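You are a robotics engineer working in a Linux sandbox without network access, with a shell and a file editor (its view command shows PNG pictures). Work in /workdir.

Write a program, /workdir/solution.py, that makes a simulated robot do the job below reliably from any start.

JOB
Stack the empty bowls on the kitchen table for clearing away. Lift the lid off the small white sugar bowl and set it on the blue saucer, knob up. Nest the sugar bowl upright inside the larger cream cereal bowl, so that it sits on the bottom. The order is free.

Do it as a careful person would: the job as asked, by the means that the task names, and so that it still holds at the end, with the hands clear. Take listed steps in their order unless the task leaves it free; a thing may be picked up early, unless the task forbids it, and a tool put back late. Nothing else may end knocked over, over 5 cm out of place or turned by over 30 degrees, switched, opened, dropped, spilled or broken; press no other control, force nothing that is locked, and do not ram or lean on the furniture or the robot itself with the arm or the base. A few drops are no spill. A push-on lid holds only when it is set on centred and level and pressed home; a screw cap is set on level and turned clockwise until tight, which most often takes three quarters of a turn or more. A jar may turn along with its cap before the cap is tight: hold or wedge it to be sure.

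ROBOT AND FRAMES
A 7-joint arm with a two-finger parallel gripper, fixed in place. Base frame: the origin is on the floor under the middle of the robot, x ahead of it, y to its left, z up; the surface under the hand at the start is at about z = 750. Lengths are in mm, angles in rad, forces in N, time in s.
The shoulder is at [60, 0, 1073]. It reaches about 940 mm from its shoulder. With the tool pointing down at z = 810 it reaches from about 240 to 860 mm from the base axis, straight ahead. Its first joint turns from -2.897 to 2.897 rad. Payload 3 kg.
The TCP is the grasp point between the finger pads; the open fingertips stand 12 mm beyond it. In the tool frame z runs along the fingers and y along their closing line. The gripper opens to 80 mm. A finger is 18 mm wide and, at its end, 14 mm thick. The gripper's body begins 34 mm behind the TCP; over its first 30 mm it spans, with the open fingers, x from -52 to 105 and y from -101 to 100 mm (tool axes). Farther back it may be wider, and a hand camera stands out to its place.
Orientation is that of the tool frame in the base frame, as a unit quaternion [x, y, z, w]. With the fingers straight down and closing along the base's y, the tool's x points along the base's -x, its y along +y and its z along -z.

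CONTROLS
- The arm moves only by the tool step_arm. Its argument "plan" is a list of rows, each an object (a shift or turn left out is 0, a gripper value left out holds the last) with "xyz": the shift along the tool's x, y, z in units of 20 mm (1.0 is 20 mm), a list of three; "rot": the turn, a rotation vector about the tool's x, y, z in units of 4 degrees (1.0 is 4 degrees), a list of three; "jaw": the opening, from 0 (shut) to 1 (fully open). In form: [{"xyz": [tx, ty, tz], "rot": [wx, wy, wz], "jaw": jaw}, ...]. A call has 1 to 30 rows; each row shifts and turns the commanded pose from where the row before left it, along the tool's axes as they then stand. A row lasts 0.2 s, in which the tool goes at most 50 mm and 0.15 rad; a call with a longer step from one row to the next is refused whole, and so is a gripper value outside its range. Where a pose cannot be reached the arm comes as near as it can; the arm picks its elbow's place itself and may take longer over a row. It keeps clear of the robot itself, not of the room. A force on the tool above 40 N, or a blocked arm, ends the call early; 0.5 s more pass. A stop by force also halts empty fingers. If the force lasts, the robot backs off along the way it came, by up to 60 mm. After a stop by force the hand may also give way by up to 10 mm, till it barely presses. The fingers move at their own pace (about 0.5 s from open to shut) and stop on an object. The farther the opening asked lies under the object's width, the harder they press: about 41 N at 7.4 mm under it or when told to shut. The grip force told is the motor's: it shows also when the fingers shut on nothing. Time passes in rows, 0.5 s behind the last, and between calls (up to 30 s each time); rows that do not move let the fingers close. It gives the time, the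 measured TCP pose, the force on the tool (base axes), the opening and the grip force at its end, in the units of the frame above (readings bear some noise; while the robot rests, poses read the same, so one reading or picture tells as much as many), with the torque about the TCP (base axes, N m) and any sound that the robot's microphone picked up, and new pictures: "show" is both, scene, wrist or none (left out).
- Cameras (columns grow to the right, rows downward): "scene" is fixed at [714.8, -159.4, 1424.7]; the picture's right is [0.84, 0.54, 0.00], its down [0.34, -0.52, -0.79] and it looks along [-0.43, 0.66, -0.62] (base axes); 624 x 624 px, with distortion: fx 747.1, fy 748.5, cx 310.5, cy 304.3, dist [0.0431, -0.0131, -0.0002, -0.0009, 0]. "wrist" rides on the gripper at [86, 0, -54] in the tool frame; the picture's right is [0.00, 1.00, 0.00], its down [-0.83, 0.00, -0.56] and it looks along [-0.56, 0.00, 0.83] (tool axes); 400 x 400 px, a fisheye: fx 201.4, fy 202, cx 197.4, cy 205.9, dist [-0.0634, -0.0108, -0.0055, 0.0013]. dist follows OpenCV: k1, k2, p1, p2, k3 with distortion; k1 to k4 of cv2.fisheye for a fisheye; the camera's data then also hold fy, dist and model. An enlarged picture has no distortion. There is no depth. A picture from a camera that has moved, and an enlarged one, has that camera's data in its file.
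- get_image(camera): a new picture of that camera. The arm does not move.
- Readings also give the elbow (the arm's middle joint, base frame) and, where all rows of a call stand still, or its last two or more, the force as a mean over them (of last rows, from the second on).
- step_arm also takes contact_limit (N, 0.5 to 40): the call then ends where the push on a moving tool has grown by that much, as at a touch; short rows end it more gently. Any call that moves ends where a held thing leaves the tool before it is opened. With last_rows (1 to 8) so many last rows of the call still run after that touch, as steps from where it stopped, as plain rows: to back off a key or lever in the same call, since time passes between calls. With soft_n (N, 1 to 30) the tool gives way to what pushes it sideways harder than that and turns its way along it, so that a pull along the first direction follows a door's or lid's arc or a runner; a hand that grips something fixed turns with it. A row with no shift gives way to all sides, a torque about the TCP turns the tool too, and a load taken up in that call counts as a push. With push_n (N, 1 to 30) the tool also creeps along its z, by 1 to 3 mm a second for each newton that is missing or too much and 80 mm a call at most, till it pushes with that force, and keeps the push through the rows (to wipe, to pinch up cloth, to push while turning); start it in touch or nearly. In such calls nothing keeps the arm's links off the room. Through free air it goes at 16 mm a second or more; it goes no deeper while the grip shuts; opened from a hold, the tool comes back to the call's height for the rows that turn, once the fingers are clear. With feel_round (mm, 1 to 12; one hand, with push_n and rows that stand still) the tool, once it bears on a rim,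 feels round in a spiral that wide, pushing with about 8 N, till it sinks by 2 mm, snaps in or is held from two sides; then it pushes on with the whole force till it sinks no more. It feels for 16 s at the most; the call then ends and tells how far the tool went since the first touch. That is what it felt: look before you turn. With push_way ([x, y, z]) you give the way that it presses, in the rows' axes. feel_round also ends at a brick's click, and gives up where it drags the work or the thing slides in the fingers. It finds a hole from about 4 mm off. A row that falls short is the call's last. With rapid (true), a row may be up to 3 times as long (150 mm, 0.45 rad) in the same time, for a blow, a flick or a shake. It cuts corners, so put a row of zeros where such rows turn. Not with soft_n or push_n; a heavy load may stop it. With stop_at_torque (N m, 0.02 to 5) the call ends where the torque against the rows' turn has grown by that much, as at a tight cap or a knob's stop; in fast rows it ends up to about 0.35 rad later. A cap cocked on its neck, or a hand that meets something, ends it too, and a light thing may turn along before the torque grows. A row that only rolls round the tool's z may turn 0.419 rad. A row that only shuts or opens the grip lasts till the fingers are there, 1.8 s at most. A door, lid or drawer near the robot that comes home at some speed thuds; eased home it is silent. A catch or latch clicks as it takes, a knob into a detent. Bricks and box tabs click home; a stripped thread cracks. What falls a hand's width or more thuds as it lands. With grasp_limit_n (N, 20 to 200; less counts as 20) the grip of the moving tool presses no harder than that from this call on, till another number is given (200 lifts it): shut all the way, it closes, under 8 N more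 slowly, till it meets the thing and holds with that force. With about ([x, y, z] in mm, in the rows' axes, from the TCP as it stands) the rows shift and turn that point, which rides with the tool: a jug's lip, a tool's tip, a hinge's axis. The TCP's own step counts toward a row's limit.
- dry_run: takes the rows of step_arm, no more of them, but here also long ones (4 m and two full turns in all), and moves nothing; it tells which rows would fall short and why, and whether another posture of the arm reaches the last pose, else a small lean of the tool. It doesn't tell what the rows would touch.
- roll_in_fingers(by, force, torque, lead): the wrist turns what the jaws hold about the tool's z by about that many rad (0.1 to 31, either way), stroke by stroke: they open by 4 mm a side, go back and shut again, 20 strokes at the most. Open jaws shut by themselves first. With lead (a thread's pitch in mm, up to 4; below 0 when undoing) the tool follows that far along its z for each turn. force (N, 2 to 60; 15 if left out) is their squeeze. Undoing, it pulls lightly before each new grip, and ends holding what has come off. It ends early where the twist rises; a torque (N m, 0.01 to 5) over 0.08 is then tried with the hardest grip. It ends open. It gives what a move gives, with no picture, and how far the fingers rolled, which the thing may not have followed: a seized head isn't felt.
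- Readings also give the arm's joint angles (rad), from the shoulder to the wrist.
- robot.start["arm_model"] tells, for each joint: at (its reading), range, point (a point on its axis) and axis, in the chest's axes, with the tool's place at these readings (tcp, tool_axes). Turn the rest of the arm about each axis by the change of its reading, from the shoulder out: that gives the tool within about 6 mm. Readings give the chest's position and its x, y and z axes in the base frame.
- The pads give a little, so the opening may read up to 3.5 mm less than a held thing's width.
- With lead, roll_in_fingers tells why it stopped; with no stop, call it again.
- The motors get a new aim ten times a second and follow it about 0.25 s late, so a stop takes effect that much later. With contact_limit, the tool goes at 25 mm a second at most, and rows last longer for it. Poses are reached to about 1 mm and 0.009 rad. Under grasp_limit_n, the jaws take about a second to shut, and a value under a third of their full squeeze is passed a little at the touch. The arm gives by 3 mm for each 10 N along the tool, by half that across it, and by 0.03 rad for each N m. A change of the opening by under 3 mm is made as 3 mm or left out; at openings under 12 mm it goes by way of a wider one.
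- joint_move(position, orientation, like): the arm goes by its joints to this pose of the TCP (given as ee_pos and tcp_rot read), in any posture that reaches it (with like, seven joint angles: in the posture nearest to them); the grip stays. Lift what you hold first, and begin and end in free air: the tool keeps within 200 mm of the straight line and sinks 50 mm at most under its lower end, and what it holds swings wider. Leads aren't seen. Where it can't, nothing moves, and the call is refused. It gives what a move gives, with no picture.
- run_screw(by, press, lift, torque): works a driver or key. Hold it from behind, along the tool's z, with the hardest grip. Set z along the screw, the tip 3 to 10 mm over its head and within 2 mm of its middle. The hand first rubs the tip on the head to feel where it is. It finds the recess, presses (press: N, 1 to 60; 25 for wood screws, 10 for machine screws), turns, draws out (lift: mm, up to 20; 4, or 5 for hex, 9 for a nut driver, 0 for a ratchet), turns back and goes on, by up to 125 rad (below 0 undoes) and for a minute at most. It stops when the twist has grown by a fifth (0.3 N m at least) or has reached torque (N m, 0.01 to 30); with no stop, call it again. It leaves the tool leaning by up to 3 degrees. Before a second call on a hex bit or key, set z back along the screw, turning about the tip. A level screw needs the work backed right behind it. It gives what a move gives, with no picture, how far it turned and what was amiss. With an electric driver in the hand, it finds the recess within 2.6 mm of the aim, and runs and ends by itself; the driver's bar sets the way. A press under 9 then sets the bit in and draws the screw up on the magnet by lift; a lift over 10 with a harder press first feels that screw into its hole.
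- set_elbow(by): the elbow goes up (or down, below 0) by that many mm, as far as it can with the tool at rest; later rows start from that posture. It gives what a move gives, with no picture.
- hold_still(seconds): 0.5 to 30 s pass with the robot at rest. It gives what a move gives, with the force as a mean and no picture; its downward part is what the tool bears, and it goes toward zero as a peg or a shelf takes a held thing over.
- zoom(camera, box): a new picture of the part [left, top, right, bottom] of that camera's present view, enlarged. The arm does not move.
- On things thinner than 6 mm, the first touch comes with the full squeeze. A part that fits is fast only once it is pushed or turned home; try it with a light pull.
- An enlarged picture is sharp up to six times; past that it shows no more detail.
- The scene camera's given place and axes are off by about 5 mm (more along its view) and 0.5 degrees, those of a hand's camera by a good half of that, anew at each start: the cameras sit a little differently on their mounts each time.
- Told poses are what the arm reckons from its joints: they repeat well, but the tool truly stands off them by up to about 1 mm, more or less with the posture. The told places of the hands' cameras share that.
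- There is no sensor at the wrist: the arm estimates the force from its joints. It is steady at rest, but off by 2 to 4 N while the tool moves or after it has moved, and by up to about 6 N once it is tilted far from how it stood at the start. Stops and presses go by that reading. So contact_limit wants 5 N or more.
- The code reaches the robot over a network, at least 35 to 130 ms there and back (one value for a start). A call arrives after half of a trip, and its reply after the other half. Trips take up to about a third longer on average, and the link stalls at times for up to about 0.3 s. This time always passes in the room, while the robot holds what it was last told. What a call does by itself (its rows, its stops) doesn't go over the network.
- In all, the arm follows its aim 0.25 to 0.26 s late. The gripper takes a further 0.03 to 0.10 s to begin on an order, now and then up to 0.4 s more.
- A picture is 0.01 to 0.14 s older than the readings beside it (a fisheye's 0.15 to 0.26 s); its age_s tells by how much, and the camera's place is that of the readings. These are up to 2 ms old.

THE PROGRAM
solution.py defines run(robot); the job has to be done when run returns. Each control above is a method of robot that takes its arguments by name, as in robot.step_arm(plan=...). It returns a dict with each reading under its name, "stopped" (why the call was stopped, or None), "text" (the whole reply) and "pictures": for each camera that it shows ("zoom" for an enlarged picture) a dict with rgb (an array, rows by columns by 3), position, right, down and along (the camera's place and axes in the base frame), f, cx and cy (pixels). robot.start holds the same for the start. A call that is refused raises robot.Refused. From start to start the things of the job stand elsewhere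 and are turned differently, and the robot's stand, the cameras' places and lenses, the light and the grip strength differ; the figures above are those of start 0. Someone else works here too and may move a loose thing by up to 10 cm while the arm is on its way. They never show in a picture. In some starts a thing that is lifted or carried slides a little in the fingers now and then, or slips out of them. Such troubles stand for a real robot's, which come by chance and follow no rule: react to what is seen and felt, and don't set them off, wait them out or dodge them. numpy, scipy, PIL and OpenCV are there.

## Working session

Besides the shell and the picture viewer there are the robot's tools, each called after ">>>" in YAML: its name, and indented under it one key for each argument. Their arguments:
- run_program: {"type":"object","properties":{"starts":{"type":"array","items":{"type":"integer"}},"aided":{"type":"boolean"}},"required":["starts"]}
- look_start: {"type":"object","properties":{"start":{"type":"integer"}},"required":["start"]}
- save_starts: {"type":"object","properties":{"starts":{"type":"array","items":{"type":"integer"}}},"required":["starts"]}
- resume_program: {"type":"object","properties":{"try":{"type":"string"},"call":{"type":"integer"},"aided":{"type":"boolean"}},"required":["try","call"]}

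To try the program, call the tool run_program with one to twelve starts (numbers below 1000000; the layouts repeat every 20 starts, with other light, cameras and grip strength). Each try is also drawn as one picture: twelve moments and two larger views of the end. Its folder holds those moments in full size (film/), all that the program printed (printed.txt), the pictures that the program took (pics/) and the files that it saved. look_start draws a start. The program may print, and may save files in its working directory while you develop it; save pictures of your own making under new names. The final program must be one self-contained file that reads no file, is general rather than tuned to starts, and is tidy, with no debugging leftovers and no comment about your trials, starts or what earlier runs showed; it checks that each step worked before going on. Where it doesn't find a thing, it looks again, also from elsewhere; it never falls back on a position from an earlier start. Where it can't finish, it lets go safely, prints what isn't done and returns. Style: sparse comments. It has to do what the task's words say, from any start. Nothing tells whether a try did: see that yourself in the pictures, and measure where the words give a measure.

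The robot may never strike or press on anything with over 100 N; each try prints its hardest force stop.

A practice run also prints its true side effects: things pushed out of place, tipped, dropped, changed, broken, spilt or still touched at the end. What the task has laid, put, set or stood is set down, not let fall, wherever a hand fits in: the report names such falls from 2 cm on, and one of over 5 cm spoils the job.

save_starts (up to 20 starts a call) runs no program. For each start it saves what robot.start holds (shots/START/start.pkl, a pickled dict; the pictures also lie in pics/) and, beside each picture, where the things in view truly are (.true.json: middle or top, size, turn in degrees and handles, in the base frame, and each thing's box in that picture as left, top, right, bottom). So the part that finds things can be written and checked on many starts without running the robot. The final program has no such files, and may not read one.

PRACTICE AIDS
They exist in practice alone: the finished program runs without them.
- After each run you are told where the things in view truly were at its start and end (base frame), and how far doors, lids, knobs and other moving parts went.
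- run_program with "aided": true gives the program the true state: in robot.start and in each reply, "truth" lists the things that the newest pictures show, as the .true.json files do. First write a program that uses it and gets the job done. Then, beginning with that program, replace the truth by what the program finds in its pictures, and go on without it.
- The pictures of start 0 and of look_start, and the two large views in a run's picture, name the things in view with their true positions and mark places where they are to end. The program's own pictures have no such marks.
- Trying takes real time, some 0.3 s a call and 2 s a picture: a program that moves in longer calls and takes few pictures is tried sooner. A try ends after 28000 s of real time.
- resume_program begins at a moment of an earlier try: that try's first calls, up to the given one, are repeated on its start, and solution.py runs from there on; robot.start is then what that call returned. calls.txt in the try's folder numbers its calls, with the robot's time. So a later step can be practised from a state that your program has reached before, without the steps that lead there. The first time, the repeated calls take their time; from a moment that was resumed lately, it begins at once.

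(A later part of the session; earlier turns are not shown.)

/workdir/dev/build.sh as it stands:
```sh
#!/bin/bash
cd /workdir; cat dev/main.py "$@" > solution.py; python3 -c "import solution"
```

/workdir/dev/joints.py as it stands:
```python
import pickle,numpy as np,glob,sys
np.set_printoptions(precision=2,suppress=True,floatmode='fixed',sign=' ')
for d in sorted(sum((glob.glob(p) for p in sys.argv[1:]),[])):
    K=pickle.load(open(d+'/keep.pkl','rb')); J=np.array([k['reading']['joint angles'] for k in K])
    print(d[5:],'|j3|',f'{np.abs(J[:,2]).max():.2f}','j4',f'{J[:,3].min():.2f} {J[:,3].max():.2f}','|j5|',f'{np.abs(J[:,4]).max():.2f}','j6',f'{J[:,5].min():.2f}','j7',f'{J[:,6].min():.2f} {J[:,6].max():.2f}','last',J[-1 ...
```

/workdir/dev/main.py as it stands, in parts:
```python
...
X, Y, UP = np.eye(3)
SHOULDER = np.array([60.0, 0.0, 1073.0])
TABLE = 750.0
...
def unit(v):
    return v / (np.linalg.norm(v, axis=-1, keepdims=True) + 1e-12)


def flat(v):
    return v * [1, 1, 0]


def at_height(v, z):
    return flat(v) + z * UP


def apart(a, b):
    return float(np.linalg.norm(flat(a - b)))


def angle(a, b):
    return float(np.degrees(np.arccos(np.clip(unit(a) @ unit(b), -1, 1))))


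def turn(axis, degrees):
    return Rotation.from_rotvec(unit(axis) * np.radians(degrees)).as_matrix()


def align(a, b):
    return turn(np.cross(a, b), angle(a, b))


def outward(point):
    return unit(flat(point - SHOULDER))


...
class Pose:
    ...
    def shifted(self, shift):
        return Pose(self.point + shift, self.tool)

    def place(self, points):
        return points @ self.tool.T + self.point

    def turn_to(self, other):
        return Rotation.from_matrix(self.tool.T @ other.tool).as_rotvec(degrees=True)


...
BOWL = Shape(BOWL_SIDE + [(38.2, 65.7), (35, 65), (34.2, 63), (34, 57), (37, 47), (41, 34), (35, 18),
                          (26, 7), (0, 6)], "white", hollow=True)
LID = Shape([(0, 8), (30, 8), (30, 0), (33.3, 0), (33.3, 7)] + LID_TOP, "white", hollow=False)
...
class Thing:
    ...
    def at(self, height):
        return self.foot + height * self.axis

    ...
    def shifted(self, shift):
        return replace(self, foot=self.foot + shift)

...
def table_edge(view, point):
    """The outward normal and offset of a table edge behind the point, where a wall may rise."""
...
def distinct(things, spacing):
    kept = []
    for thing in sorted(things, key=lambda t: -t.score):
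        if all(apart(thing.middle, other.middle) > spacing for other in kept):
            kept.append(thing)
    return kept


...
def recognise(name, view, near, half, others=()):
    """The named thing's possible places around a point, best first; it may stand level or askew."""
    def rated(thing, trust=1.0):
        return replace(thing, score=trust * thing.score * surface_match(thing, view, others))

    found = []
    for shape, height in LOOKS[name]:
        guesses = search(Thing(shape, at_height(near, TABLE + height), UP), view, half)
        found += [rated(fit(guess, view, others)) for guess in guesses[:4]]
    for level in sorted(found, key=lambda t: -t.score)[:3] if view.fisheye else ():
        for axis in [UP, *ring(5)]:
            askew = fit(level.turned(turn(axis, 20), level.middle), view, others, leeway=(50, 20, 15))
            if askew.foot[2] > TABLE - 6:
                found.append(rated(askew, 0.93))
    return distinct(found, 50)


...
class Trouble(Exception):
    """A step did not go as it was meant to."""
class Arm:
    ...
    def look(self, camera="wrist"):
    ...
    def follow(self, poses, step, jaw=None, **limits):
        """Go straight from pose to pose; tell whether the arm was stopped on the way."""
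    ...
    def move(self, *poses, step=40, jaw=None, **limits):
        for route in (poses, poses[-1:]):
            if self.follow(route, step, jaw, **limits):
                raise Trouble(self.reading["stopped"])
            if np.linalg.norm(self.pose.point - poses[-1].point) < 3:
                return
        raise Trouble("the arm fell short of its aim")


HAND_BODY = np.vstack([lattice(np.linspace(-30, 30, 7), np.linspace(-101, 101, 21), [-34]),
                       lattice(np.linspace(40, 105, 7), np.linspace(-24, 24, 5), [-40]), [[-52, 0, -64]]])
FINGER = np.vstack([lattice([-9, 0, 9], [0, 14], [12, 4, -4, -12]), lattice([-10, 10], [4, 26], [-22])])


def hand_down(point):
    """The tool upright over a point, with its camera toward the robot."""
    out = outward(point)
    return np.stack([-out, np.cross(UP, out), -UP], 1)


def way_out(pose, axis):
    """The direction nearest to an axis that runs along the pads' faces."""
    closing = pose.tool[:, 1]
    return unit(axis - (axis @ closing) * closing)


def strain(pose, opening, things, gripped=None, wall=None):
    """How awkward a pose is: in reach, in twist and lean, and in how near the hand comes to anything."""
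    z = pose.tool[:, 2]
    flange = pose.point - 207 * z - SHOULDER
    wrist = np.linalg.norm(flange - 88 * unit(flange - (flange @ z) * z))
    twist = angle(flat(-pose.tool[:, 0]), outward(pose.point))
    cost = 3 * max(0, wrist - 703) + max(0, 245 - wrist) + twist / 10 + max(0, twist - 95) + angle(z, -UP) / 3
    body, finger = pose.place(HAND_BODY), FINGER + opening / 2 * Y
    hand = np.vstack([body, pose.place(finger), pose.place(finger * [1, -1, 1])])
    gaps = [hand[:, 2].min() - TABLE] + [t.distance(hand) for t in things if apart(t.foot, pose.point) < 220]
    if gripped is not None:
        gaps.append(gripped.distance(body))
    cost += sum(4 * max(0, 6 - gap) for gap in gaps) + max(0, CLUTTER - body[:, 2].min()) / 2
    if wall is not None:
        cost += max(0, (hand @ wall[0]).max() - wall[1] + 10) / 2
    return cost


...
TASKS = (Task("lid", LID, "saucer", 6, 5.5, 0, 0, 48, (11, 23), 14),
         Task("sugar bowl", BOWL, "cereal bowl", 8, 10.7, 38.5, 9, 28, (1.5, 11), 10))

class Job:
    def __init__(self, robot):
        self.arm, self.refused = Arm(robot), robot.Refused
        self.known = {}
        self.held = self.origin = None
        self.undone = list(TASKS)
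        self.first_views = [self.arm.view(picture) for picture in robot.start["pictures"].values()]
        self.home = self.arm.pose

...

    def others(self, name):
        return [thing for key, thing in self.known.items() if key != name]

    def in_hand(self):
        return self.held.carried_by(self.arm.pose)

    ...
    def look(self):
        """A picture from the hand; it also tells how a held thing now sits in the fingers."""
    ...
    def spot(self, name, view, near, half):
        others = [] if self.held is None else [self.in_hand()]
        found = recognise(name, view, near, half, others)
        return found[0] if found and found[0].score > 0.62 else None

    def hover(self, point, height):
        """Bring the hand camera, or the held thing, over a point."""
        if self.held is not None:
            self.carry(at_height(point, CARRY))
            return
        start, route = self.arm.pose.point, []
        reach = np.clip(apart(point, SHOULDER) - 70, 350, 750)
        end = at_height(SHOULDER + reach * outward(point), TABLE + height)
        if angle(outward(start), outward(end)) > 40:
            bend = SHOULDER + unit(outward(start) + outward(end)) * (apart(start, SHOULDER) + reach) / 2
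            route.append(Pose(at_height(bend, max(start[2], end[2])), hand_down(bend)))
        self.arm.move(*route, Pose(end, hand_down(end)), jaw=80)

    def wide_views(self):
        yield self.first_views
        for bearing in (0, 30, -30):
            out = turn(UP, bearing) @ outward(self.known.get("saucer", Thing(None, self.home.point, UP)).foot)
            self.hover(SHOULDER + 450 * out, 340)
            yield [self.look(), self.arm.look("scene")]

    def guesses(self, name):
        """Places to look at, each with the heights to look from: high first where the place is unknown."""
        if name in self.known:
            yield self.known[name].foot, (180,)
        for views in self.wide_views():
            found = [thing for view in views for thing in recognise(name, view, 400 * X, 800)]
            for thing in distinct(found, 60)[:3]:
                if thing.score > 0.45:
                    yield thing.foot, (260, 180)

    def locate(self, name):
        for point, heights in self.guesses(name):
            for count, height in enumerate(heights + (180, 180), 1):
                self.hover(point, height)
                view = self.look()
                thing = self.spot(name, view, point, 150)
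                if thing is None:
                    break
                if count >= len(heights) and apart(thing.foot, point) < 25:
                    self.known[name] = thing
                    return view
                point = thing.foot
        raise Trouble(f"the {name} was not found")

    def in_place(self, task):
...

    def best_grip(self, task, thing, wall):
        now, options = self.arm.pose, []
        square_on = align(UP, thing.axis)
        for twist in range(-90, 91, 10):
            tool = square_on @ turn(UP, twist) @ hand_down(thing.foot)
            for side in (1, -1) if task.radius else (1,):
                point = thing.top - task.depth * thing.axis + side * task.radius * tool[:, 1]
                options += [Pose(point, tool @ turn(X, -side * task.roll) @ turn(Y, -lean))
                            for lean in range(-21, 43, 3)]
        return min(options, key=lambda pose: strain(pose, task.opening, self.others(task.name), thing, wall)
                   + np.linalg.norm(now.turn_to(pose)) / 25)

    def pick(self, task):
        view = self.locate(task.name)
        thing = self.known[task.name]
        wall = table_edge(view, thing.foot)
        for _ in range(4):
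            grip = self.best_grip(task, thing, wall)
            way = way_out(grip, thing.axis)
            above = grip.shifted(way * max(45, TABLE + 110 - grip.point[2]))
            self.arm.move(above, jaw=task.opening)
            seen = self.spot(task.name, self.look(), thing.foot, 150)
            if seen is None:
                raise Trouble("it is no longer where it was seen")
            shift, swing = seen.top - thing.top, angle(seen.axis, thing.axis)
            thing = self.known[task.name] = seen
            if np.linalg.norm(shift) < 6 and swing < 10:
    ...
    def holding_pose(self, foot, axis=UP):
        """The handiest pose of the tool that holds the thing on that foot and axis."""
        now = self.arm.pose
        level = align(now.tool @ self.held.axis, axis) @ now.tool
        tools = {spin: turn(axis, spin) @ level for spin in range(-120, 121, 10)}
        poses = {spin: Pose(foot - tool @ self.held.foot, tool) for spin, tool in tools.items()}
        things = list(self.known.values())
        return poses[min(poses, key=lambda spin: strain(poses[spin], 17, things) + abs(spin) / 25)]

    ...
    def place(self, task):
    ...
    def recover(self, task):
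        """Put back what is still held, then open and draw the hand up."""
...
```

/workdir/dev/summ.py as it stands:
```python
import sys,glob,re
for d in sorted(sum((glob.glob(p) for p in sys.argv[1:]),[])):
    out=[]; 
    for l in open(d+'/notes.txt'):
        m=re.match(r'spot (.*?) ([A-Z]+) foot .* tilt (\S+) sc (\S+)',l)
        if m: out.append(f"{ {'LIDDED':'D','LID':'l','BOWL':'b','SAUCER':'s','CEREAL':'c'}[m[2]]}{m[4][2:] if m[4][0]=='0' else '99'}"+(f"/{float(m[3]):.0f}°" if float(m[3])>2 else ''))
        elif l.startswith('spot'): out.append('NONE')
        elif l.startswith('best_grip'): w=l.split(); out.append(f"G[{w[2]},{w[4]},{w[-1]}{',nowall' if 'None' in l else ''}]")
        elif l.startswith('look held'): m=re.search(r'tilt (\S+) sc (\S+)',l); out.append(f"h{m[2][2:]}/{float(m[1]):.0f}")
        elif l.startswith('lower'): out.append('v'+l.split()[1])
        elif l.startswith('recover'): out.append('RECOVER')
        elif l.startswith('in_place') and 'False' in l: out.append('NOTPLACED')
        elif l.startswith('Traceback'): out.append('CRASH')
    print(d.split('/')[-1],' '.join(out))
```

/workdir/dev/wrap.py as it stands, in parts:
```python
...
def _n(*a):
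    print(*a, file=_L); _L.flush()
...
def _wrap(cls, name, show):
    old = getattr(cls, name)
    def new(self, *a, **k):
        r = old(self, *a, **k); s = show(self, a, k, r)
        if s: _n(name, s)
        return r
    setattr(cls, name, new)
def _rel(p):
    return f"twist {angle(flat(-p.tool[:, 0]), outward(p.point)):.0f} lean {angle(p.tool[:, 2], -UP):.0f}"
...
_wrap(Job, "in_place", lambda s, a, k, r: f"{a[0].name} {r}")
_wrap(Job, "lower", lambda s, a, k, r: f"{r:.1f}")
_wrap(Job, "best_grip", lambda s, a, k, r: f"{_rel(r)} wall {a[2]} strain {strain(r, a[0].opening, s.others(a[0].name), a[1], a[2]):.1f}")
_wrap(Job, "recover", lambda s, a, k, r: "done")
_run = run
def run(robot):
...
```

>>> resume_program:
  try: "007_start57"
  call: 49

```text
start 57: the program ran to its end; ended at 101 s after 1 calls; force stops 0; side effects: none; picture: runs/009_start57/film.png
truly, at the start (base frame, mm): sugar bowl lid middle [396.0, 792.0, 826.0], turned -15.0 degrees; saucer middle [407.0, 502.0, 760.0], turned 135.0 degrees; sugar bowl middle [396.0, 792.0, 782.0], turned -15.0 degrees; cereal bowl top [277.0, 342.0, 758.0], turned 138.0 degrees; cereal bowl middle [277.0, 342.0, 784.0], turned 138.0 degrees
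truly, at the end (base frame, mm): sugar bowl lid middle [407.0, 500.0, 774.0], turned -25.0 degrees; saucer middle [407.0, 502.0, 760.0], turned 135.0 degrees; sugar bowl middle [277.0, 344.0, 790.0], turned -22.0 degrees; cereal bowl top [277.0, 342.0, 758.0], turned 138.0 degrees; cereal bowl middle [277.0, 342.0, 784.0], turned 138.0 degrees; teaspoon middle [544.0, 234.0, 757.0], turned 45.0 degrees; bread roll middle [531.0, 635.0, 776.0]; tea towel middle [166.0, 692.0, 753.0], its own corners [[-33.0, 655.0, 751.0], [-28.0, 653.0, 753.0], [-24.0, 658.0, 754.0], [-21.0, 661.0, 756.0]], 26% lying open; bread roll middle [626.0, 539.0, 778.0]; bread tray middle [581.0, 589.0, 770.0], turned -45.0 degrees
[0.428, 0.147, 0.67, 2.356, 2.845, -0.572, -2.779] [261.1, 301.8, 913.7]
time: 100.5
ee_pos: [293.4, 349.4, 960.7]
tcp_rot: [-0.472, 0.882, 0.001, 0.0]
force: [-3.0, -1.2, -1.7]
moment: [-0.02, -0.32, 0.0]
gripper_width: 79.4
finger_force: 0.1
joint angles: [0.949, -0.211, 0.033, 2.623, 0.012, 0.728, -0.01]
elbow: [66.1, 13.0, 1399.0]
chest position: [-0.0, 0.3, 1072.9]
chest axes: [[1.0, 0.0, 0.0], [0.0, 1.0, -0.0001], [0.0, 0.0001, 1.0]]
```

```bash
cd /workdir; python3 - <<'E'
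s=open('dev/main.py').read()
def rep(a,b):
    global s
    assert s.count(a)==1,(s.count(a),a); s=s.replace(a,b)
def between(a,b,new):
    global s
    i=s.index(a); j=s.index(b,i); s=s[:i]+new+s[j:]
rep('''    for level in sorted(found, key=lambda t: -t.score)[:3] if view.fisheye else ():
        for axis''','''    loose = [thing for thing in found if thing.shape in (LID, BOWL) and view.fisheye]
    for level in sorted(loose, key=lambda t: -t.score)[:3]:
        for axis''')
rep('''        raise Trouble("the arm fell short of its aim")
''','''        raise Trouble("the arm fell short of its aim")

    def unwind(self):
        """Take a plain posture again if the elbow or the wrist has swung far round."""
        joints = self.reading["joint angles"]
        if abs(joints[2]) < 1.2 and abs(joints[4]) < 1.6:
            return
        pose, out = self.pose, outward(self.pose.point)
        self.follow([Pose(at_height(pose.point, max(pose.point[2], TABLE + 200)), pose.tool)], 30)
        end = at_height(SHOULDER + 450 * out, TABLE + 240)
        self.reading = self.robot.joint_move(
            position=end.tolist(), orientation=Rotation.from_matrix(hand_down(end)).as_quat().tolist(),
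            like=[float(np.arctan2(out[1], out[0])), 0, 0, 2.5, 0, 0.65, 0])
''')
between('''    wrist = np.linalg.norm(flange''','''    body, finger =''','''    wrist = flange - 88 * unit(flange - (flange @ z) * z)
    twist = angle(flat(-pose.tool[:, 0]), outward(pose.point))
    cost = 3 * max(0, np.linalg.norm(wrist) - 703) + max(0, 315 - np.linalg.norm(flat(wrist))) / 3
    cost += twist / 10 + max(0, twist - 80) + angle(z, -UP) / 3
''')
between('''class Job:''','''    def others(''','''def grips(task, thing):
    """The tool's poses on a thing: for each way to hold it, a list of its turns about the thing's axis."""
    tools = [align(UP, thing.axis) @ turn(UP, twist) @ hand_down(thing.foot) for twist in range(-90, 91, 15)]
    for side in (1, -1) if task.radius else (1,):
        for lean in range(-15, 43, 3):
            yield [Pose(thing.top - task.depth * thing.axis + side * task.radius * tool[:, 1],
                        tool @ turn(X, -side * task.roll) @ turn(Y, -lean)) for tool in tools]


class Job:
    def __init__(self, robot):
        self.arm, self.refused = Arm(robot), robot.Refused
        self.first_views = [self.arm.view(picture) for picture in robot.start["pictures"].values()]
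        self.known, self.wall = {}, None
        self.held = self.origin = None
        self.undone = list(TASKS)

    def run(self):
        tries, placed = dict.fromkeys(TASKS, 0), set()
        while task := next((t for t in self.undone if tries[t] < 6), None):
            try:
                if task in placed and self.in_place(task):
                    self.undone.remove(task)
                    continue
                self.undone = [task] + [t for t in TASKS if t is not task]
                placed.discard(task)
                self.locate(task.goal)
                self.pick(task)
                self.place(task)
                placed.add(task)
            except (Trouble, self.refused) as trouble:
                print(f"{task.name}: {trouble}")
                self.recover(task)
            tries[task] += 1
        self.arm.follow([self.arm.pose.shifted(60 * UP)], 30)

''')
rep('''        others = [] if self.held is None else [self.in_hand()]
''','''        others = self.others(name) + ([] if self.held is None else [self.in_hand()])
''')
rep('''        start, route = self.arm.pose.point, []
        reach = np.clip(apart(point, SHOULDER) - 70, 350, 750)
''','''        self.arm.unwind()
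        start, route = self.arm.pose.point, []
        reach = np.clip(apart(point, SHOULDER) - 70, 410, 750)
''')
between('''    def wide_views''','''    def locate''','''    def wide_views(self):
        yield self.first_views
        middle = np.mean([thing.foot for thing in self.known.values()] or [self.first_views[0].hand.point], 0)
        for bearing in (0, 30, -30):
            self.hover(SHOULDER + 500 * turn(UP, bearing) @ outward(middle), 340)
            yield [self.look(), self.arm.look("scene")]

    def guesses(self, name):
        """Places to look at, each with the heights to look from: high first where the place is unknown."""
        if name in self.known:
            last = self.known[name].foot
            yield last, (180,)
            if self.held is not None:
                yield last + 70 * outward(last), (180,)
                return
        for views in self.wide_views():
            found = [thing for view in views for thing in recognise(name, view, 400 * X, 800)]
            for thing in distinct(found, 60)[:3]:
                if thing.score > 0.45:
                    yield thing.foot, (260, 180)

''')
between('''    def best_grip''','''            way = way_out(grip''','''    def best_grip(self, task, thing):
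        """The grip that is handiest both for taking the thing up and for setting it down."""
        now, things, goal = self.arm.pose, self.others(task.name), self.known[task.goal]
        target, options = Thing(task.shape, goal.at(task.floor), goal.axis), []
        for takes, sets in zip(grips(task, thing), grips(task, target)):
            later = min(strain(pose, 17, things, target, self.wall) for pose in sets)
            options += [(strain(pose, task.opening, things, thing, self.wall) + later
                         + np.linalg.norm(now.turn_to(pose)) / 25, pose) for pose in takes]
        return min(options, key=lambda option: option[0])[1]

    def pick(self, task):
        view = self.locate(task.name)
        thing = self.known[task.name]
        self.wall = table_edge(view, thing.foot) or self.wall
        for _ in range(4):
            grip = self.best_grip(task, thing)
''')
rep("strain(poses[spin], 17, things) +","strain(poses[spin], 17, things, wall=self.wall) +")
open('dev/main.py','w').write(s)
s=open('dev/wrap.py').read()
rep("wall {a[2]} strain {strain(r, a[0].opening, s.others(a[0].name), a[1], a[2]):.1f}","wall {s.wall} strain {strain(r, a[0].opening, s.others(a[0].name), a[1], s.wall):.1f}")
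rep('''_wrap(Job, "lower", lambda s, a, k, r: f"{r:.1f}")''','''_wrap(Job, "lower", lambda s, a, k, r: f"{r:.1f} {_rel(s.arm.pose)} {s.arm.reading['joint angles']}")''')
rep('''_run = run''','''_ju = Arm.unwind
def _unw(s):
    j = s.reading["joint angles"]; t = s.reading["time"]; _ju(s)
    if s.reading["time"] != t: _n("unwind", j, s.reading["joint angles"])
Arm.unwind = _unw
_run = run''')
open('dev/wrap.py','w').write(s)
s=open('dev/summ.py').read()
rep("out.append('v'+l.split()[1])","w=l.split(); out.append(f'v{w[1]}[{w[3]},{w[5]}]')")
rep("        elif l.startswith('recover')","        elif l.startswith('unwind'): out.append('UNWIND')\n        elif l.startswith('recover')")
open('dev/summ.py','w').write(s)
E
dev/build.sh dev/wrap.py; rm -f notes.txt
```

```text
(no output)
```

>>> run_program:
  starts: [58,59,60,61,62,63,69,72,74,76,77]

```text
start 58: the program ran to its end; ended at 111 s after 67 calls; force stops 0; side effects: none; picture: runs/010_start58/film.png
truly, at the start (base frame, mm): sugar bowl lid middle [431.0, 686.0, 826.0], turned -15.0 degrees; saucer middle [380.0, 422.0, 760.0], turned -43.0 degrees; sugar bowl middle [431.0, 686.0, 782.0], turned -15.0 degrees; cereal bowl top [359.0, 208.0, 758.0], turned 135.0 degrees; cereal bowl middle [359.0, 208.0, 784.0], turned 135.0 degrees; teaspoon middle [580.0, 128.0, 757.0], turned 45.0 degrees; lid middle [827.0, 375.0, 960.0], turned -45.0 degrees; tumbler middle [754.0, 260.0, 796.0], turned -45.0 degrees; bread roll middle [661.0, 433.0, 778.0]; water bottle middle [827.0, 375.0, 856.0], turned -45.0 degrees; bread tray middle [616.0, 482.0, 770.0], turned -45.0 degrees; bread roll middle [567.0, 529.0, 776.0]
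truly, at the end (base frame, mm): sugar bowl lid middle [381.0, 422.0, 774.0], turned -24.0 degrees; saucer middle [380.0, 422.0, 760.0], turned -43.0 degrees; sugar bowl middle [362.0, 209.0, 790.0], turned -83.0 degrees; cereal bowl top [359.0, 208.0, 758.0], turned 135.0 degrees; cereal bowl middle [359.0, 208.0, 784.0], turned 135.0 degrees; bread roll middle [567.0, 529.0, 776.0]; tea towel middle [202.0, 586.0, 753.0], its own corners [[3.0, 549.0, 751.0], [8.0, 546.0, 753.0], [11.0, 552.0, 754.0], [15.0, 555.0, 756.0]], 26% lying open; bread tray middle [616.0, 482.0, 770.0], turned -45.0 degrees; bread roll middle [661.0, 433.0, 778.0]; teaspoon middle [580.0, 128.0, 757.0], turned 45.0 degrees
sugar bowl: stopped in row 7: the held thing left the tool; the commanded pose is now the measured one

start 59: the program ran to its end; ended at 100 s after 55 calls; force stops 0; side effects: none; picture: runs/010_start59/film.png
truly, at the start (base frame, mm): sugar bowl lid middle [431.0, 757.0, 826.0], turned -15.0 degrees; saucer middle [305.0, 457.0, 760.0], turned 33.0 degrees; sugar bowl middle [431.0, 757.0, 782.0], turned -15.0 degrees; cereal bowl top [425.0, 206.0, 758.0], turned 137.0 degrees; tea towel middle [202.0, 657.0, 753.0], its own corners [[3.0, 619.0, 751.0], [7.0, 617.0, 753.0], [11.0, 623.0, 754.0], [15.0, 626.0, 756.0]], 26% lying open
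truly, at the end (base frame, mm): sugar bowl lid middle [306.0, 459.0, 774.0], turned -14.0 degrees; saucer middle [305.0, 457.0, 760.0], turned 33.0 degrees; sugar bowl middle [425.0, 205.0, 790.0], turned 35.0 degrees; cereal bowl top [425.0, 206.0, 758.0], turned 137.0 degrees; cereal bowl middle [425.0, 206.0, 784.0], turned 137.0 degrees; tea towel middle [202.0, 657.0, 753.0], its own corners [[3.0, 619.0, 751.0], [7.0, 617.0, 753.0], [11.0, 623.0, 754.0], [15.0, 626.0, 756.0]], 26% lying open; bread roll middle [567.0, 599.0, 776.0]; teaspoon middle [580.0, 198.0, 757.0], turned 45.0 degrees; bread tray middle [616.0, 553.0, 770.0], turned -45.0 degrees

start 60: the program ran to its end; ended at 175 s after 109 calls; force stops 0; side effects: sugar bowl tipped; cereal bowl was pushed out of place; teaspoon was pushed out of place; picture: runs/010_start60/film.png
truly, at the start (base frame, mm): sugar bowl lid middle [431.0, 686.0, 826.0], turned -15.0 degrees; saucer middle [379.0, 434.0, 760.0], turned 71.0 degrees; sugar bowl middle [431.0, 686.0, 782.0], turned -15.0 degrees; cereal bowl top [540.0, 282.0, 758.0], turned 127.0 degrees; tea towel middle [202.0, 586.0, 753.0], its own corners [[3.0, 549.0, 751.0], [7.0, 547.0, 753.0], [11.0, 552.0, 754.0], [15.0, 555.0, 756.0]], 26% lying open; cereal bowl middle [540.0, 282.0, 784.0], turned 127.0 degrees; bread roll middle [567.0, 529.0, 776.0]
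truly, at the end (base frame, mm): sugar bowl lid middle [379.0, 434.0, 774.0], turned -23.0 degrees; saucer middle [379.0, 434.0, 760.0], turned 71.0 degrees; sugar bowl middle [447.0, 271.0, 782.0], turned -52.0 degrees; cereal bowl top [661.0, 25.0, 758.0], turned 123.0 degrees; tea towel middle [202.0, 586.0, 753.0], its own corners [[3.0, 549.0, 751.0], [7.0, 547.0, 753.0], [11.0, 552.0, 754.0], [15.0, 555.0, 756.0]], 26% lying open; bread roll middle [567.0, 529.0, 776.0]; bread tray middle [617.0, 483.0, 770.0], turned -45.0 degrees; bread roll middle [662.0, 433.0, 778.0]
sugar bowl: the cereal bowl was not found
sugar bowl: it is no longer where it was seen
sugar bowl: it is no longer where it was seen
sugar bowl: it is no longer where it was seen
sugar bowl: it is no longer where it was seen
sugar bowl: it is no longer where it was seen
Not done: the sugar bowl is not set on the bottom of the cereal bowl.

start 61: the program ran to its end; ended at 87 s after 51 calls; force stops 0; side effects: none; picture: runs/010_start61/film.png
truly, at the start (base frame, mm): sugar bowl lid middle [840.0, 280.0, 826.0], turned -60.0 degrees; saucer middle [569.0, 147.0, 760.0], turned 44.0 degrees; sugar bowl middle [840.0, 280.0, 782.0], turned -60.0 degrees; cereal bowl top [558.0, -89.0, 758.0], turned -168.0 degrees; cereal bowl middle [558.0, -89.0, 784.0], turned -168.0 degrees
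truly, at the end (base frame, mm): sugar bowl lid middle [570.0, 147.0, 774.0], turned -60.0 degrees; saucer middle [569.0, 147.0, 760.0], turned 44.0 degrees; sugar bowl middle [556.0, -90.0, 790.0], turned -87.0 degrees; cereal bowl top [558.0, -89.0, 758.0], turned -168.0 degrees; cereal bowl middle [558.0, -89.0, 784.0], turned -168.0 degrees; tea towel middle [607.0, 372.0, 753.0], its own corners [[440.0, 486.0, 751.0], [442.0, 481.0, 753.0], [449.0, 482.0, 754.0], [453.0, 482.0, 756.0]], 26% lying open; bread roll middle [824.0, 73.0, 776.0]; bread tray middle [827.0, 5.0, 770.0], turned -90.0 degrees; teaspoon middle [550.0, -220.0, 757.0], turned 0.0 degrees; bread roll middle [823.0, -62.0, 778.0]

start 62: the program ran to its end; ended at 88 s after 51 calls; force stops 0; side effects: none; picture: runs/010_start62/film.png
truly, at the start (base frame, mm): sugar bowl lid middle [431.0, 686.0, 826.0], turned -15.0 degrees; saucer middle [284.0, 338.0, 760.0], turned 32.0 degrees; sugar bowl middle [431.0, 686.0, 782.0], turned -15.0 degrees; cereal bowl top [509.0, 243.0, 758.0], turned -24.0 degrees; cereal bowl middle [509.0, 243.0, 784.0], turned -24.0 degrees; bread roll middle [567.0, 529.0, 776.0]; teaspoon middle [580.0, 128.0, 757.0], turned 45.0 degrees; bread roll middle [661.0, 433.0, 778.0]; bread tray middle [616.0, 482.0, 770.0], turned -45.0 degrees
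truly, at the end (base frame, mm): sugar bowl lid middle [285.0, 338.0, 774.0], turned -15.0 degrees; saucer middle [284.0, 338.0, 760.0], turned 32.0 degrees; sugar bowl middle [512.0, 246.0, 790.0], turned -55.0 degrees; cereal bowl top [509.0, 243.0, 758.0], turned -24.0 degrees; cereal bowl middle [509.0, 243.0, 784.0], turned -24.0 degrees; tea towel middle [202.0, 586.0, 753.0], its own corners [[3.0, 549.0, 751.0], [7.0, 547.0, 753.0], [11.0, 552.0, 754.0], [15.0, 555.0, 756.0]], 26% lying open; bread roll middle [567.0, 529.0, 776.0]; bread tray middle [616.0, 482.0, 770.0], turned -45.0 degrees; teaspoon middle [580.0, 128.0, 757.0], turned 45.0 degrees; bread roll middle [661.0, 433.0, 778.0]

start 63: the program ran to its end; ended at 89 s after 51 calls; force stops 0; side effects: none; picture: runs/010_start63/film.png
truly, at the start (base frame, mm): sugar bowl lid middle [740.0, 230.0, 826.0], turned -60.0 degrees; saucer middle [540.0, 110.0, 760.0], turned -90.0 degrees; sugar bowl middle [740.0, 230.0, 782.0], turned -60.0 degrees; cereal bowl top [386.0, -98.0, 758.0], turned -106.0 degrees; cereal bowl middle [386.0, -98.0, 784.0], turned -106.0 degrees; teaspoon middle [450.0, -270.0, 757.0], turned 0.0 degrees; tumbler middle [667.0, -300.0, 796.0], turned -90.0 degrees; bread roll middle [723.0, -112.0, 778.0]; lid middle [800.0, -270.0, 960.0], turned -90.0 degrees
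truly, at the end (base frame, mm): sugar bowl lid middle [541.0, 110.0, 774.0], turned -60.0 degrees; saucer middle [540.0, 110.0, 760.0], turned -90.0 degrees; sugar bowl middle [389.0, -98.0, 790.0], turned -100.0 degrees; cereal bowl top [386.0, -98.0, 758.0], turned -106.0 degrees; cereal bowl middle [386.0, -98.0, 784.0], turned -106.0 degrees; tea towel middle [507.0, 322.0, 753.0], its own corners [[340.0, 436.0, 751.0], [342.0, 431.0, 753.0], [349.0, 432.0, 754.0], [353.0, 432.0, 756.0]], 26% lying open; bread roll middle [724.0, 23.0, 776.0]; bread tray middle [727.0, -45.0, 770.0], turned -90.0 degrees; bread roll middle [723.0, -112.0, 778.0]; teaspoon middle [450.0, -270.0, 757.0], turned 0.0 degrees

start 69: the program ran to its end; ended at 84 s after 51 calls; force stops 0; side effects: none; picture: runs/010_start69/film.png
truly, at the start (base frame, mm): sugar bowl lid middle [757.0, -361.0, 826.0], turned -105.0 degrees; saucer middle [530.0, -304.0, 760.0], turned -135.0 degrees; sugar bowl middle [757.0, -361.0, 782.0], turned -105.0 degrees; cereal bowl top [305.0, -235.0, 758.0], turned 32.0 degrees; tea towel middle [657.0, -131.0, 753.0], its own corners [[619.0, 68.0, 751.0], [617.0, 63.0, 753.0], [623.0, 59.0, 754.0], [626.0, 56.0, 756.0]], 26% lying open; cereal bowl middle [305.0, -235.0, 784.0], turned 32.0 degrees
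truly, at the end (base frame, mm): sugar bowl lid middle [529.0, -305.0, 774.0], turned -105.0 degrees; saucer middle [530.0, -304.0, 760.0], turned -135.0 degrees; sugar bowl middle [305.0, -234.0, 790.0], turned -123.0 degrees; cereal bowl top [305.0, -235.0, 758.0], turned 32.0 degrees; cereal bowl middle [305.0, -235.0, 784.0], turned 32.0 degrees; tea towel middle [657.0, -131.0, 753.0], its own corners [[619.0, 68.0, 751.0], [617.0, 63.0, 753.0], [623.0, 59.0, 754.0], [626.0, 56.0, 756.0]], 26% lying open; bread roll middle [599.0, -496.0, 776.0]; bread tray middle [553.0, -546.0, 770.0], turned -135.0 degrees; bread roll middle [503.0, -591.0, 778.0]; teaspoon middle [198.0, -509.0, 757.0], turned -45.0 degrees

start 72: the program ran to its end; ended at 97 s after 54 calls; force stops 0; side effects: none; picture: runs/010_start72/film.png
truly, at the start (base frame, mm): sugar bowl lid middle [431.0, 757.0, 826.0], turned -15.0 degrees; saucer middle [308.0, 474.0, 760.0], turned 54.0 degrees; sugar bowl middle [431.0, 757.0, 782.0], turned -15.0 degrees; cereal bowl top [401.0, 295.0, 758.0], turned 135.0 degrees; tea towel middle [202.0, 657.0, 753.0], its own corners [[3.0, 619.0, 751.0], [7.0, 617.0, 753.0], [11.0, 623.0, 754.0], [15.0, 626.0, 756.0]], 26% lying open
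truly, at the end (base frame, mm): sugar bowl lid middle [308.0, 475.0, 774.0], turned -12.0 degrees; saucer middle [308.0, 474.0, 760.0], turned 54.0 degrees; sugar bowl middle [398.0, 294.0, 790.0], turned -35.0 degrees; cereal bowl top [401.0, 295.0, 758.0], turned 135.0 degrees; cereal bowl middle [401.0, 295.0, 784.0], turned 135.0 degrees; tea towel middle [202.0, 657.0, 753.0], its own corners [[3.0, 619.0, 751.0], [7.0, 617.0, 753.0], [11.0, 623.0, 754.0], [15.0, 626.0, 756.0]], 26% lying open; bread roll middle [567.0, 599.0, 776.0]; bread tray middle [616.0, 553.0, 770.0], turned -45.0 degrees; teaspoon middle [580.0, 198.0, 757.0], turned 45.0 degrees

start 74: the program ran to its end; ended at 92 s after 51 calls; force stops 0; side effects: none; picture: runs/010_start74/film.png
truly, at the start (base frame, mm): sugar bowl lid middle [740.0, 180.0, 826.0], turned -60.0 degrees; saucer middle [422.0, 64.0, 760.0], turned -180.0 degrees; sugar bowl middle [740.0, 180.0, 782.0], turned -60.0 degrees; cereal bowl top [313.0, -144.0, 758.0], turned -164.0 degrees; cereal bowl middle [313.0, -144.0, 784.0], turned -164.0 degrees; teaspoon middle [450.0, -320.0, 757.0], turned 0.0 degrees
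truly, at the end (base frame, mm): sugar bowl lid middle [422.0, 64.0, 774.0], turned -60.0 degrees; saucer middle [422.0, 64.0, 760.0], turned -180.0 degrees; sugar bowl middle [315.0, -144.0, 790.0], turned -110.0 degrees; cereal bowl top [313.0, -144.0, 758.0], turned -164.0 degrees; tea towel middle [507.0, 272.0, 753.0], its own corners [[340.0, 386.0, 751.0], [342.0, 381.0, 753.0], [349.0, 382.0, 754.0], [353.0, 382.0, 756.0]], 26% lying open; cereal bowl middle [313.0, -144.0, 784.0], turned -164.0 degrees; bread roll middle [724.0, -27.0, 776.0]; bread tray middle [727.0, -95.0, 770.0], turned -90.0 degrees; bread roll middle [723.0, -162.0, 778.0]

start 76: the program ran to its end; ended at 96 s after 52 calls; force stops 0; side effects: none; picture: runs/010_start76/film.png
truly, at the start (base frame, mm): sugar bowl lid middle [467.0, 721.0, 826.0], turned -15.0 degrees; saucer middle [294.0, 342.0, 760.0], turned 132.0 degrees; sugar bowl middle [467.0, 721.0, 782.0], turned -15.0 degrees; cereal bowl top [429.0, 161.0, 758.0], turned -22.0 degrees; tea towel middle [237.0, 621.0, 753.0], its own corners [[38.0, 584.0, 751.0], [43.0, 582.0, 753.0], [47.0, 587.0, 754.0], [50.0, 591.0, 756.0]], 26% lying open; bread roll middle [602.0, 564.0, 776.0]; cereal bowl middle [429.0, 161.0, 784.0], turned -22.0 degrees; bread tray middle [652.0, 518.0, 770.0], turned -45.0 degrees
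truly, at the end (base frame, mm): sugar bowl lid middle [293.0, 342.0, 774.0], turned 55.0 degrees; saucer middle [294.0, 342.0, 760.0], turned 131.0 degrees; sugar bowl middle [425.0, 158.0, 790.0], turned -47.0 degrees; cereal bowl top [429.0, 161.0, 758.0], turned -22.0 degrees; cereal bowl middle [429.0, 161.0, 784.0], turned -22.0 degrees; tea towel middle [237.0, 621.0, 753.0], its own corners [[38.0, 584.0, 751.0], [43.0, 582.0, 753.0], [47.0, 587.0, 754.0], [50.0, 591.0, 756.0]], 26% lying open; bread roll middle [602.0, 564.0, 776.0]; teaspoon middle [615.0, 163.0, 757.0], turned 45.0 degrees

start 77: the program ran to its end; ended at 135 s after 81 calls; force stops 0; side effects: none; picture: runs/010_start77/film.png
truly, at the start (base frame, mm): sugar bowl lid middle [396.0, 792.0, 826.0], turned -15.0 degrees; saucer middle [407.0, 502.0, 760.0], turned 135.0 degrees; sugar bowl middle [396.0, 792.0, 782.0], turned -15.0 degrees; cereal bowl top [277.0, 342.0, 758.0], turned 138.0 degrees; cereal bowl middle [277.0, 342.0, 784.0], turned 138.0 degrees; teaspoon middle [544.0, 233.0, 757.0], turned 45.0 degrees
truly, at the end (base frame, mm): sugar bowl lid middle [406.0, 500.0, 774.0], turned -25.0 degrees; saucer middle [407.0, 502.0, 760.0], turned 135.0 degrees; sugar bowl middle [278.0, 343.0, 790.0], turned 26.0 degrees; cereal bowl top [277.0, 342.0, 758.0], turned 138.0 degrees; cereal bowl middle [277.0, 342.0, 784.0], turned 138.0 degrees; bread roll middle [532.0, 634.0, 776.0]; bread tray middle [581.0, 588.0, 770.0], turned -45.0 degrees; bread roll middle [626.0, 539.0, 778.0]; teaspoon middle [544.0, 233.0, 757.0], turned 45.0 degrees; tea towel middle [166.0, 692.0, 753.0], its own corners [[-32.0, 655.0, 751.0], [-28.0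, 653.0, 753.0], [-24.0, 658.0, 754.0], [-20.0, 661.0, 756.0]], 26% lying open; tumbler middle [719.0, 366.0, 796.0], turned -45.0 degrees; lid middle [792.0, 481.0, 960.0], turned -45.0 degrees
sugar bowl: stopped in row 5: the held thing left the tool; the commanded pose is now the measured one
sugar bowl: stopped in row 5: the held thing left the tool; the commanded pose is now the measured one
```

```bash
cd /workdir; python3 dev/summ.py 'runs/010*'; python3 dev/joints.py 'runs/010*' | cut -c1-90; grep -n "" runs/010_start60/notes.txt | sed -n '32,75p' | cut -c1-170
```

```text
010_start58 s99 s99 D89 D92 G[0,0,0.0] D91 h95/1 h93/2 s98 h94/1 v-1.0[1,0] s99 l89 c97 c99 b96 G[3,9,3.3] b97 h94/2 RECOVER c99 b89 b93 G[2,13,4.4] b84 h75/4 h91/3 c80 h94/2 v-1.3[4,17] c98 b99 s99 l89
010_start59 s99 s99 D89 D86 G[0,18,6.0] D89 h94/1 h89/3 s99 h89/1 v0.1[2,14] s99 l91 c99 c99 b96 G[10,20,9.5] b93 h92/1 h79/1 c96 h84/1 v1.2[74,20] UNWIND c99 b99 s99 l92
010_start60 s99 s99 D91 D91 G[0,0,0.0] l95 h94/1 h92/1 s99 h95/2 v-0.3[2,0] s99 l91 c98 c97 b97 G[3,9,3.3] b97 h00/0 h00/0 c89 h00/0 c85 h00/0 c85 h00/0 NONE RECOVER NONE NONE NONE NONE c96 c95 NONE NONE b72/21° b78/14° b79 G[6,17,37.7] NONE RECOVER c96 b76 G[6,17,38.6] NONE RECOVER c93 b76 G[6,17,38.4] NONE RECOVER c97 b76 G[6,17,38.8] NONE RECOVER c94 b76/15° G[12,11,41.4] NONE RECOVER s99 l92
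010_start61 s99 s99 l91 l89 G[0,12,4.5] D90 h93/1 h88/1 s99 h91/2 v0.1[4,14] s99 l89 c96 c95 b95 G[5,17,6.3] b95 h79/2 h80/2 c94 h90/1 v0.1[7,17] c92 b98 s99 l91
010_start62 s99 s99 D89 l86 G[0,0,0.0] l94 h94/2 h92/3 s99 h96/1 v0.3[5,1] s99 l95 c96 c95 b93 G[3,9,3.3] b91 h90/1 h89/4 c80 h96/3 v-0.7[3,11] c92 b95 s99 l93
010_start63 s99 s99 D85 l86 G[0,0,0.0] l94 h93/1 h88/0 s99 h95/4 v2.8[6,5] s99 l93 c99 c99 b92 G[1,17,5.9] b91 h91/1 h00/0 c84 h99/0 v-0.7[1,16] c95 b99 s99 l92
010_start69 s99 s99 D86 D89 G[0,0,0.0] l93 h95/0 h90/1 s99 h97/0 v-0.2[5,0] s99 l93 c98 c97 b95 G[3,9,3.3] b91 h92/1 h94/0 c93 h91/5 v2.5[2,12] c87 b99 s99 l91
010_start72 s99 s99 D88 D83 G[0,18,6.0] l89 h94/1 h92/3 s93 h91/1 v-0.6[1,16] s99 l86 c97 c98 b95 G[6,20,9.1] b95 h86/1 h81/0 c97 h83/5 v2.1[10,16] UNWIND c97 b98 s99 l92
010_start74 s99 s99 D87 l84 G[0,9,3.0] D87 h91/2 h88/2 s98 h94/2 v0.5[5,11] s99 l94 c96 c99 b94 G[1,17,5.9] b92 h92/1 h97/1 c94 h97/1 v-0.5[1,16] c96 b99 s99 l93
010_start76 s99 s99 D84 l86 G[0,12,7.1] l92 h94/1 h94/3 s99 h95/2 v-0.4[75,13] s99 l93 c99 c99 b95 G[10,15,6.0] b92 h77/2 h85/2 c95 h86/5 v4.5[0,13] c97 b98 s99 l94
010_start77 s99 s99 D89 D77 G[0,24,8.0] D91 h88/0 h80/2 s99 h86/1 v-0.3[2,25] s99 l93 c99 c99 b91 G[9,25,34.5] b96 RECOVER c99 b95 b97 G[6,20,9.1] b91 RECOVER c99 b95 b95 G[6,20,9.1] b94 h87/2 h83/1 c93 h80/0 v0.3[74,21] UNWIND c95 b97 s99 l93
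010_start58 |j3| 0.47 j4 0.99 2.72 |j5| 0.46 j6 0.51 j7 -0.05 0.50 last [ 0.69 -0.03  0.23
010_start59 |j3| 1.40 j4 0.92 2.69 |j5| 0.34 j6 0.07 j7 -1.30 0.43 last [ 0.75 -0.06  0.33
010_start60 |j3| 1.07 j4 0.99 3.03 |j5| 0.73 j6 0.44 j7 -0.42 0.26 last [ 1.55 -0.01 -0.61
010_start61 |j3| 0.36 j4 0.92 2.61 |j5| 0.52 j6 0.07 j7 -0.02 0.39 last [ 0.22 -0.03  0.06
010_start62 |j3| 0.28 j4 0.99 2.73 |j5| 0.25 j6 0.31 j7 -0.07 0.33 last [ 0.94 -0.16  0.04
010_start63 |j3| 0.44 j4 1.05 2.75 |j5| 0.41 j6 0.37 j7 -0.09 0.24 last [-0.04 -0.14  0.27
010_start69 |j3| 0.93 j4 0.94 2.88 |j5| 0.76 j6 0.36 j7 -0.33 0.58 last [ 0.34  0.07 -0.92
010_start72 |j3| 0.54 j4 0.89 2.68 |j5| 0.91 j6 -0.13 j7 -1.49 0.14 last [ 0.85 -0.02  0.2
010_start74 |j3| 0.40 j4 1.18 2.90 |j5| 0.38 j6 0.47 j7 -0.09 0.29 last [ 0.01 -0.17  0.18
010_start76 |j3| 1.57 j4 0.85 2.74 |j5| 0.72 j6 0.03 j7 -1.83 0.52 last [ 1.36 -0.18 -0.39
010_start77 |j3| 1.47 j4 0.89 2.74 |j5| 0.34 j6 -0.13 j7 -1.22 0.47 last [ 0.92  0.18  0.0
32:lower -0.3 twist 2 lean 0 [1.026, 0.487, -0.08, 2.234, 0.105, 0.426, -0.042]
33:jaw (29.5,) w 29.4 f 0.0 F [-0.7, 0.3, -0.6]
34:follow [380. 435. 880.] twist 2 lean 0 err [ 0.1 -0.   0.2] w 29.4 F [2.1, -0.1, -1.1] t 38.5 
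35:follow [338. 377. 930.] twist 0 lean 0 err [-0.2  0.5 -0.8] w 79.8 F [0.6, 1.6, 0.3] t 39.7 
36:look #9 () mounts 5 [-3.6  1.4  6.4]
37:spot saucer SAUCER foot [378.3 433.2 749.1] tilt 0.2 sc 1.00
38:spot lid LID foot [378.6 431.5 756.5] tilt 0.1 sc 0.91
39:in_place lid True
40:follow [ 483.  251. 1010.] twist 0 lean 0 err [ 0.7 -1.  -0.2] w 79.8 F [0.8, 1.7, -0.6] t 46.5 
41:look #10 () mounts 5 [-3.6  1.4  6.4]
42:spot cereal bowl CEREAL foot [539.5 282.  749.8] tilt 0.0 sc 0.98
43:follow [479. 247. 930.] twist 0 lean 0 err [ 0.1  0.6 -0.3] w 79.8 F [3.1, 0.8, 1.0] t 48.0 
44:look #11 () mounts 5 [-3.6  1.4  6.4]
45:spot cereal bowl CEREAL foot [540.4 281.7 750.3] tilt 0.0 sc 0.97
46:follow [399. 626. 930.] twist 0 lean 0 err [-1.9 -0.6  0.3] w 79.8 F [0.5, 0.4, 0.4] t 51.1 
47:look #12 () mounts 5 [-3.6  1.4  6.4]
48:spot sugar bowl BOWL foot [431.2 684.3 750.1] tilt 0.1 sc 0.97
49:best_grip twist 3 lean 9 wall (array([0.70710678, 0.70710678, 0.        ]), np.float64(910.7874242945328)) strain 3.3
50:follow [405. 699. 859.] twist 2 lean 9 err [1.6 0.5 0.4] w 28.3 F [-1.3, 0.3, 0.1] t 54.9 
51:look #13 () mounts 5 [-3.6  1.4  6.4]
52:spot sugar bowl BOWL foot [431.1 686.5 749.4] tilt 0.0 sc 0.97
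53:follow [397. 705. 804.] twist 3 lean 9 err [-1.   0.2 -0.5] w 28.3 F [-1.0, 1.5, 0.5] t 59.8 
54:look #14 () mounts 5 [-3.6  1.4  6.4]
55:jaw (0,) w 5.5 f 44.0 F [-1.6, 1.6, 0.8]
56:follow [396. 705. 852.] twist 3 lean 9 err [-0.2 -0.7  0.6] w 4.4 F [-0.1, 1.1, -2.8] t 62.4 
57:look #15 () mounts 5 [-3.6  1.4  6.4]
58:look held BOWL foot [431.1 685.8 798.7] tilt 0.2 sc 0.00 rel [ -0.2 -47.9  47.2]
59:follow [514. 311. 886.] twist 7 lean 9 err [1.3 1.2 0.6] w 4.4 F [1.4, 0.6, -1.5] t 66.9 
60:look #16 () mounts 5 [-3.6  1.4  6.4]
61:look held BOWL foot [541.8 283.  832.6] tilt 0.1 sc 0.00 rel [ -0.2 -47.9  47.2]
62:spot cereal bowl CEREAL foot [584.6 199.9 750. ] tilt 0.0 sc 0.89
63:follow [564. 233. 886.] twist 7 lean 9 err [ 0.1 -0.   0.2] w 4.4 F [0.0, 1.7, -0.7] t 68.8 
64:look #17 () mounts 5 [-3.6  1.4  6.4]
65:look held BOWL foot [584.8 199.7 832.3] tilt 0.2 sc 0.00 rel [ -0.2 -47.9  47.2]
66:spot cereal bowl CEREAL foot [629.5 115.6 750.1] tilt 0.0 sc 0.85
67:follow [615. 152. 886.] twist 7 lean 9 err [-0.2  0.  -0.4] w 4.4 F [0.3, 0.6, 1.0] t 70.6 
68:look #18 () mounts 5 [-3.6  1.4  6.4]
69:look held BOWL foot [629.5 115.8 831.5] tilt 0.1 sc 0.00 rel [ -0.2 -47.9  47.2]
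70:spot cereal bowl CEREAL foot [661.4  26.8 749.8] tilt 0.0 sc 0.85
71:follow [580. 351. 886.] twist 3 lean 9 err [ 1.9 -0.3  0.5] w 4.4 F [1.4, -0.1, -2.0] t 73.5 
72:look #19 () mounts 5 [-3.6  1.4  6.4]
73:look held BOWL foot [602.4 316.5 832.6] tilt 0.2 sc 0.00 rel [ -0.2 -47.9  47.2]
74:spot cereal bowl None
75:follow [396. 705. 886.] twist 4 lean 9 err [ 146.9 -281.5    0.8] w 0.0 F [0.2, 0.6, -0.6] t 75.2 stopped in row 4: the held thing left the tool; the commanded pose is
```

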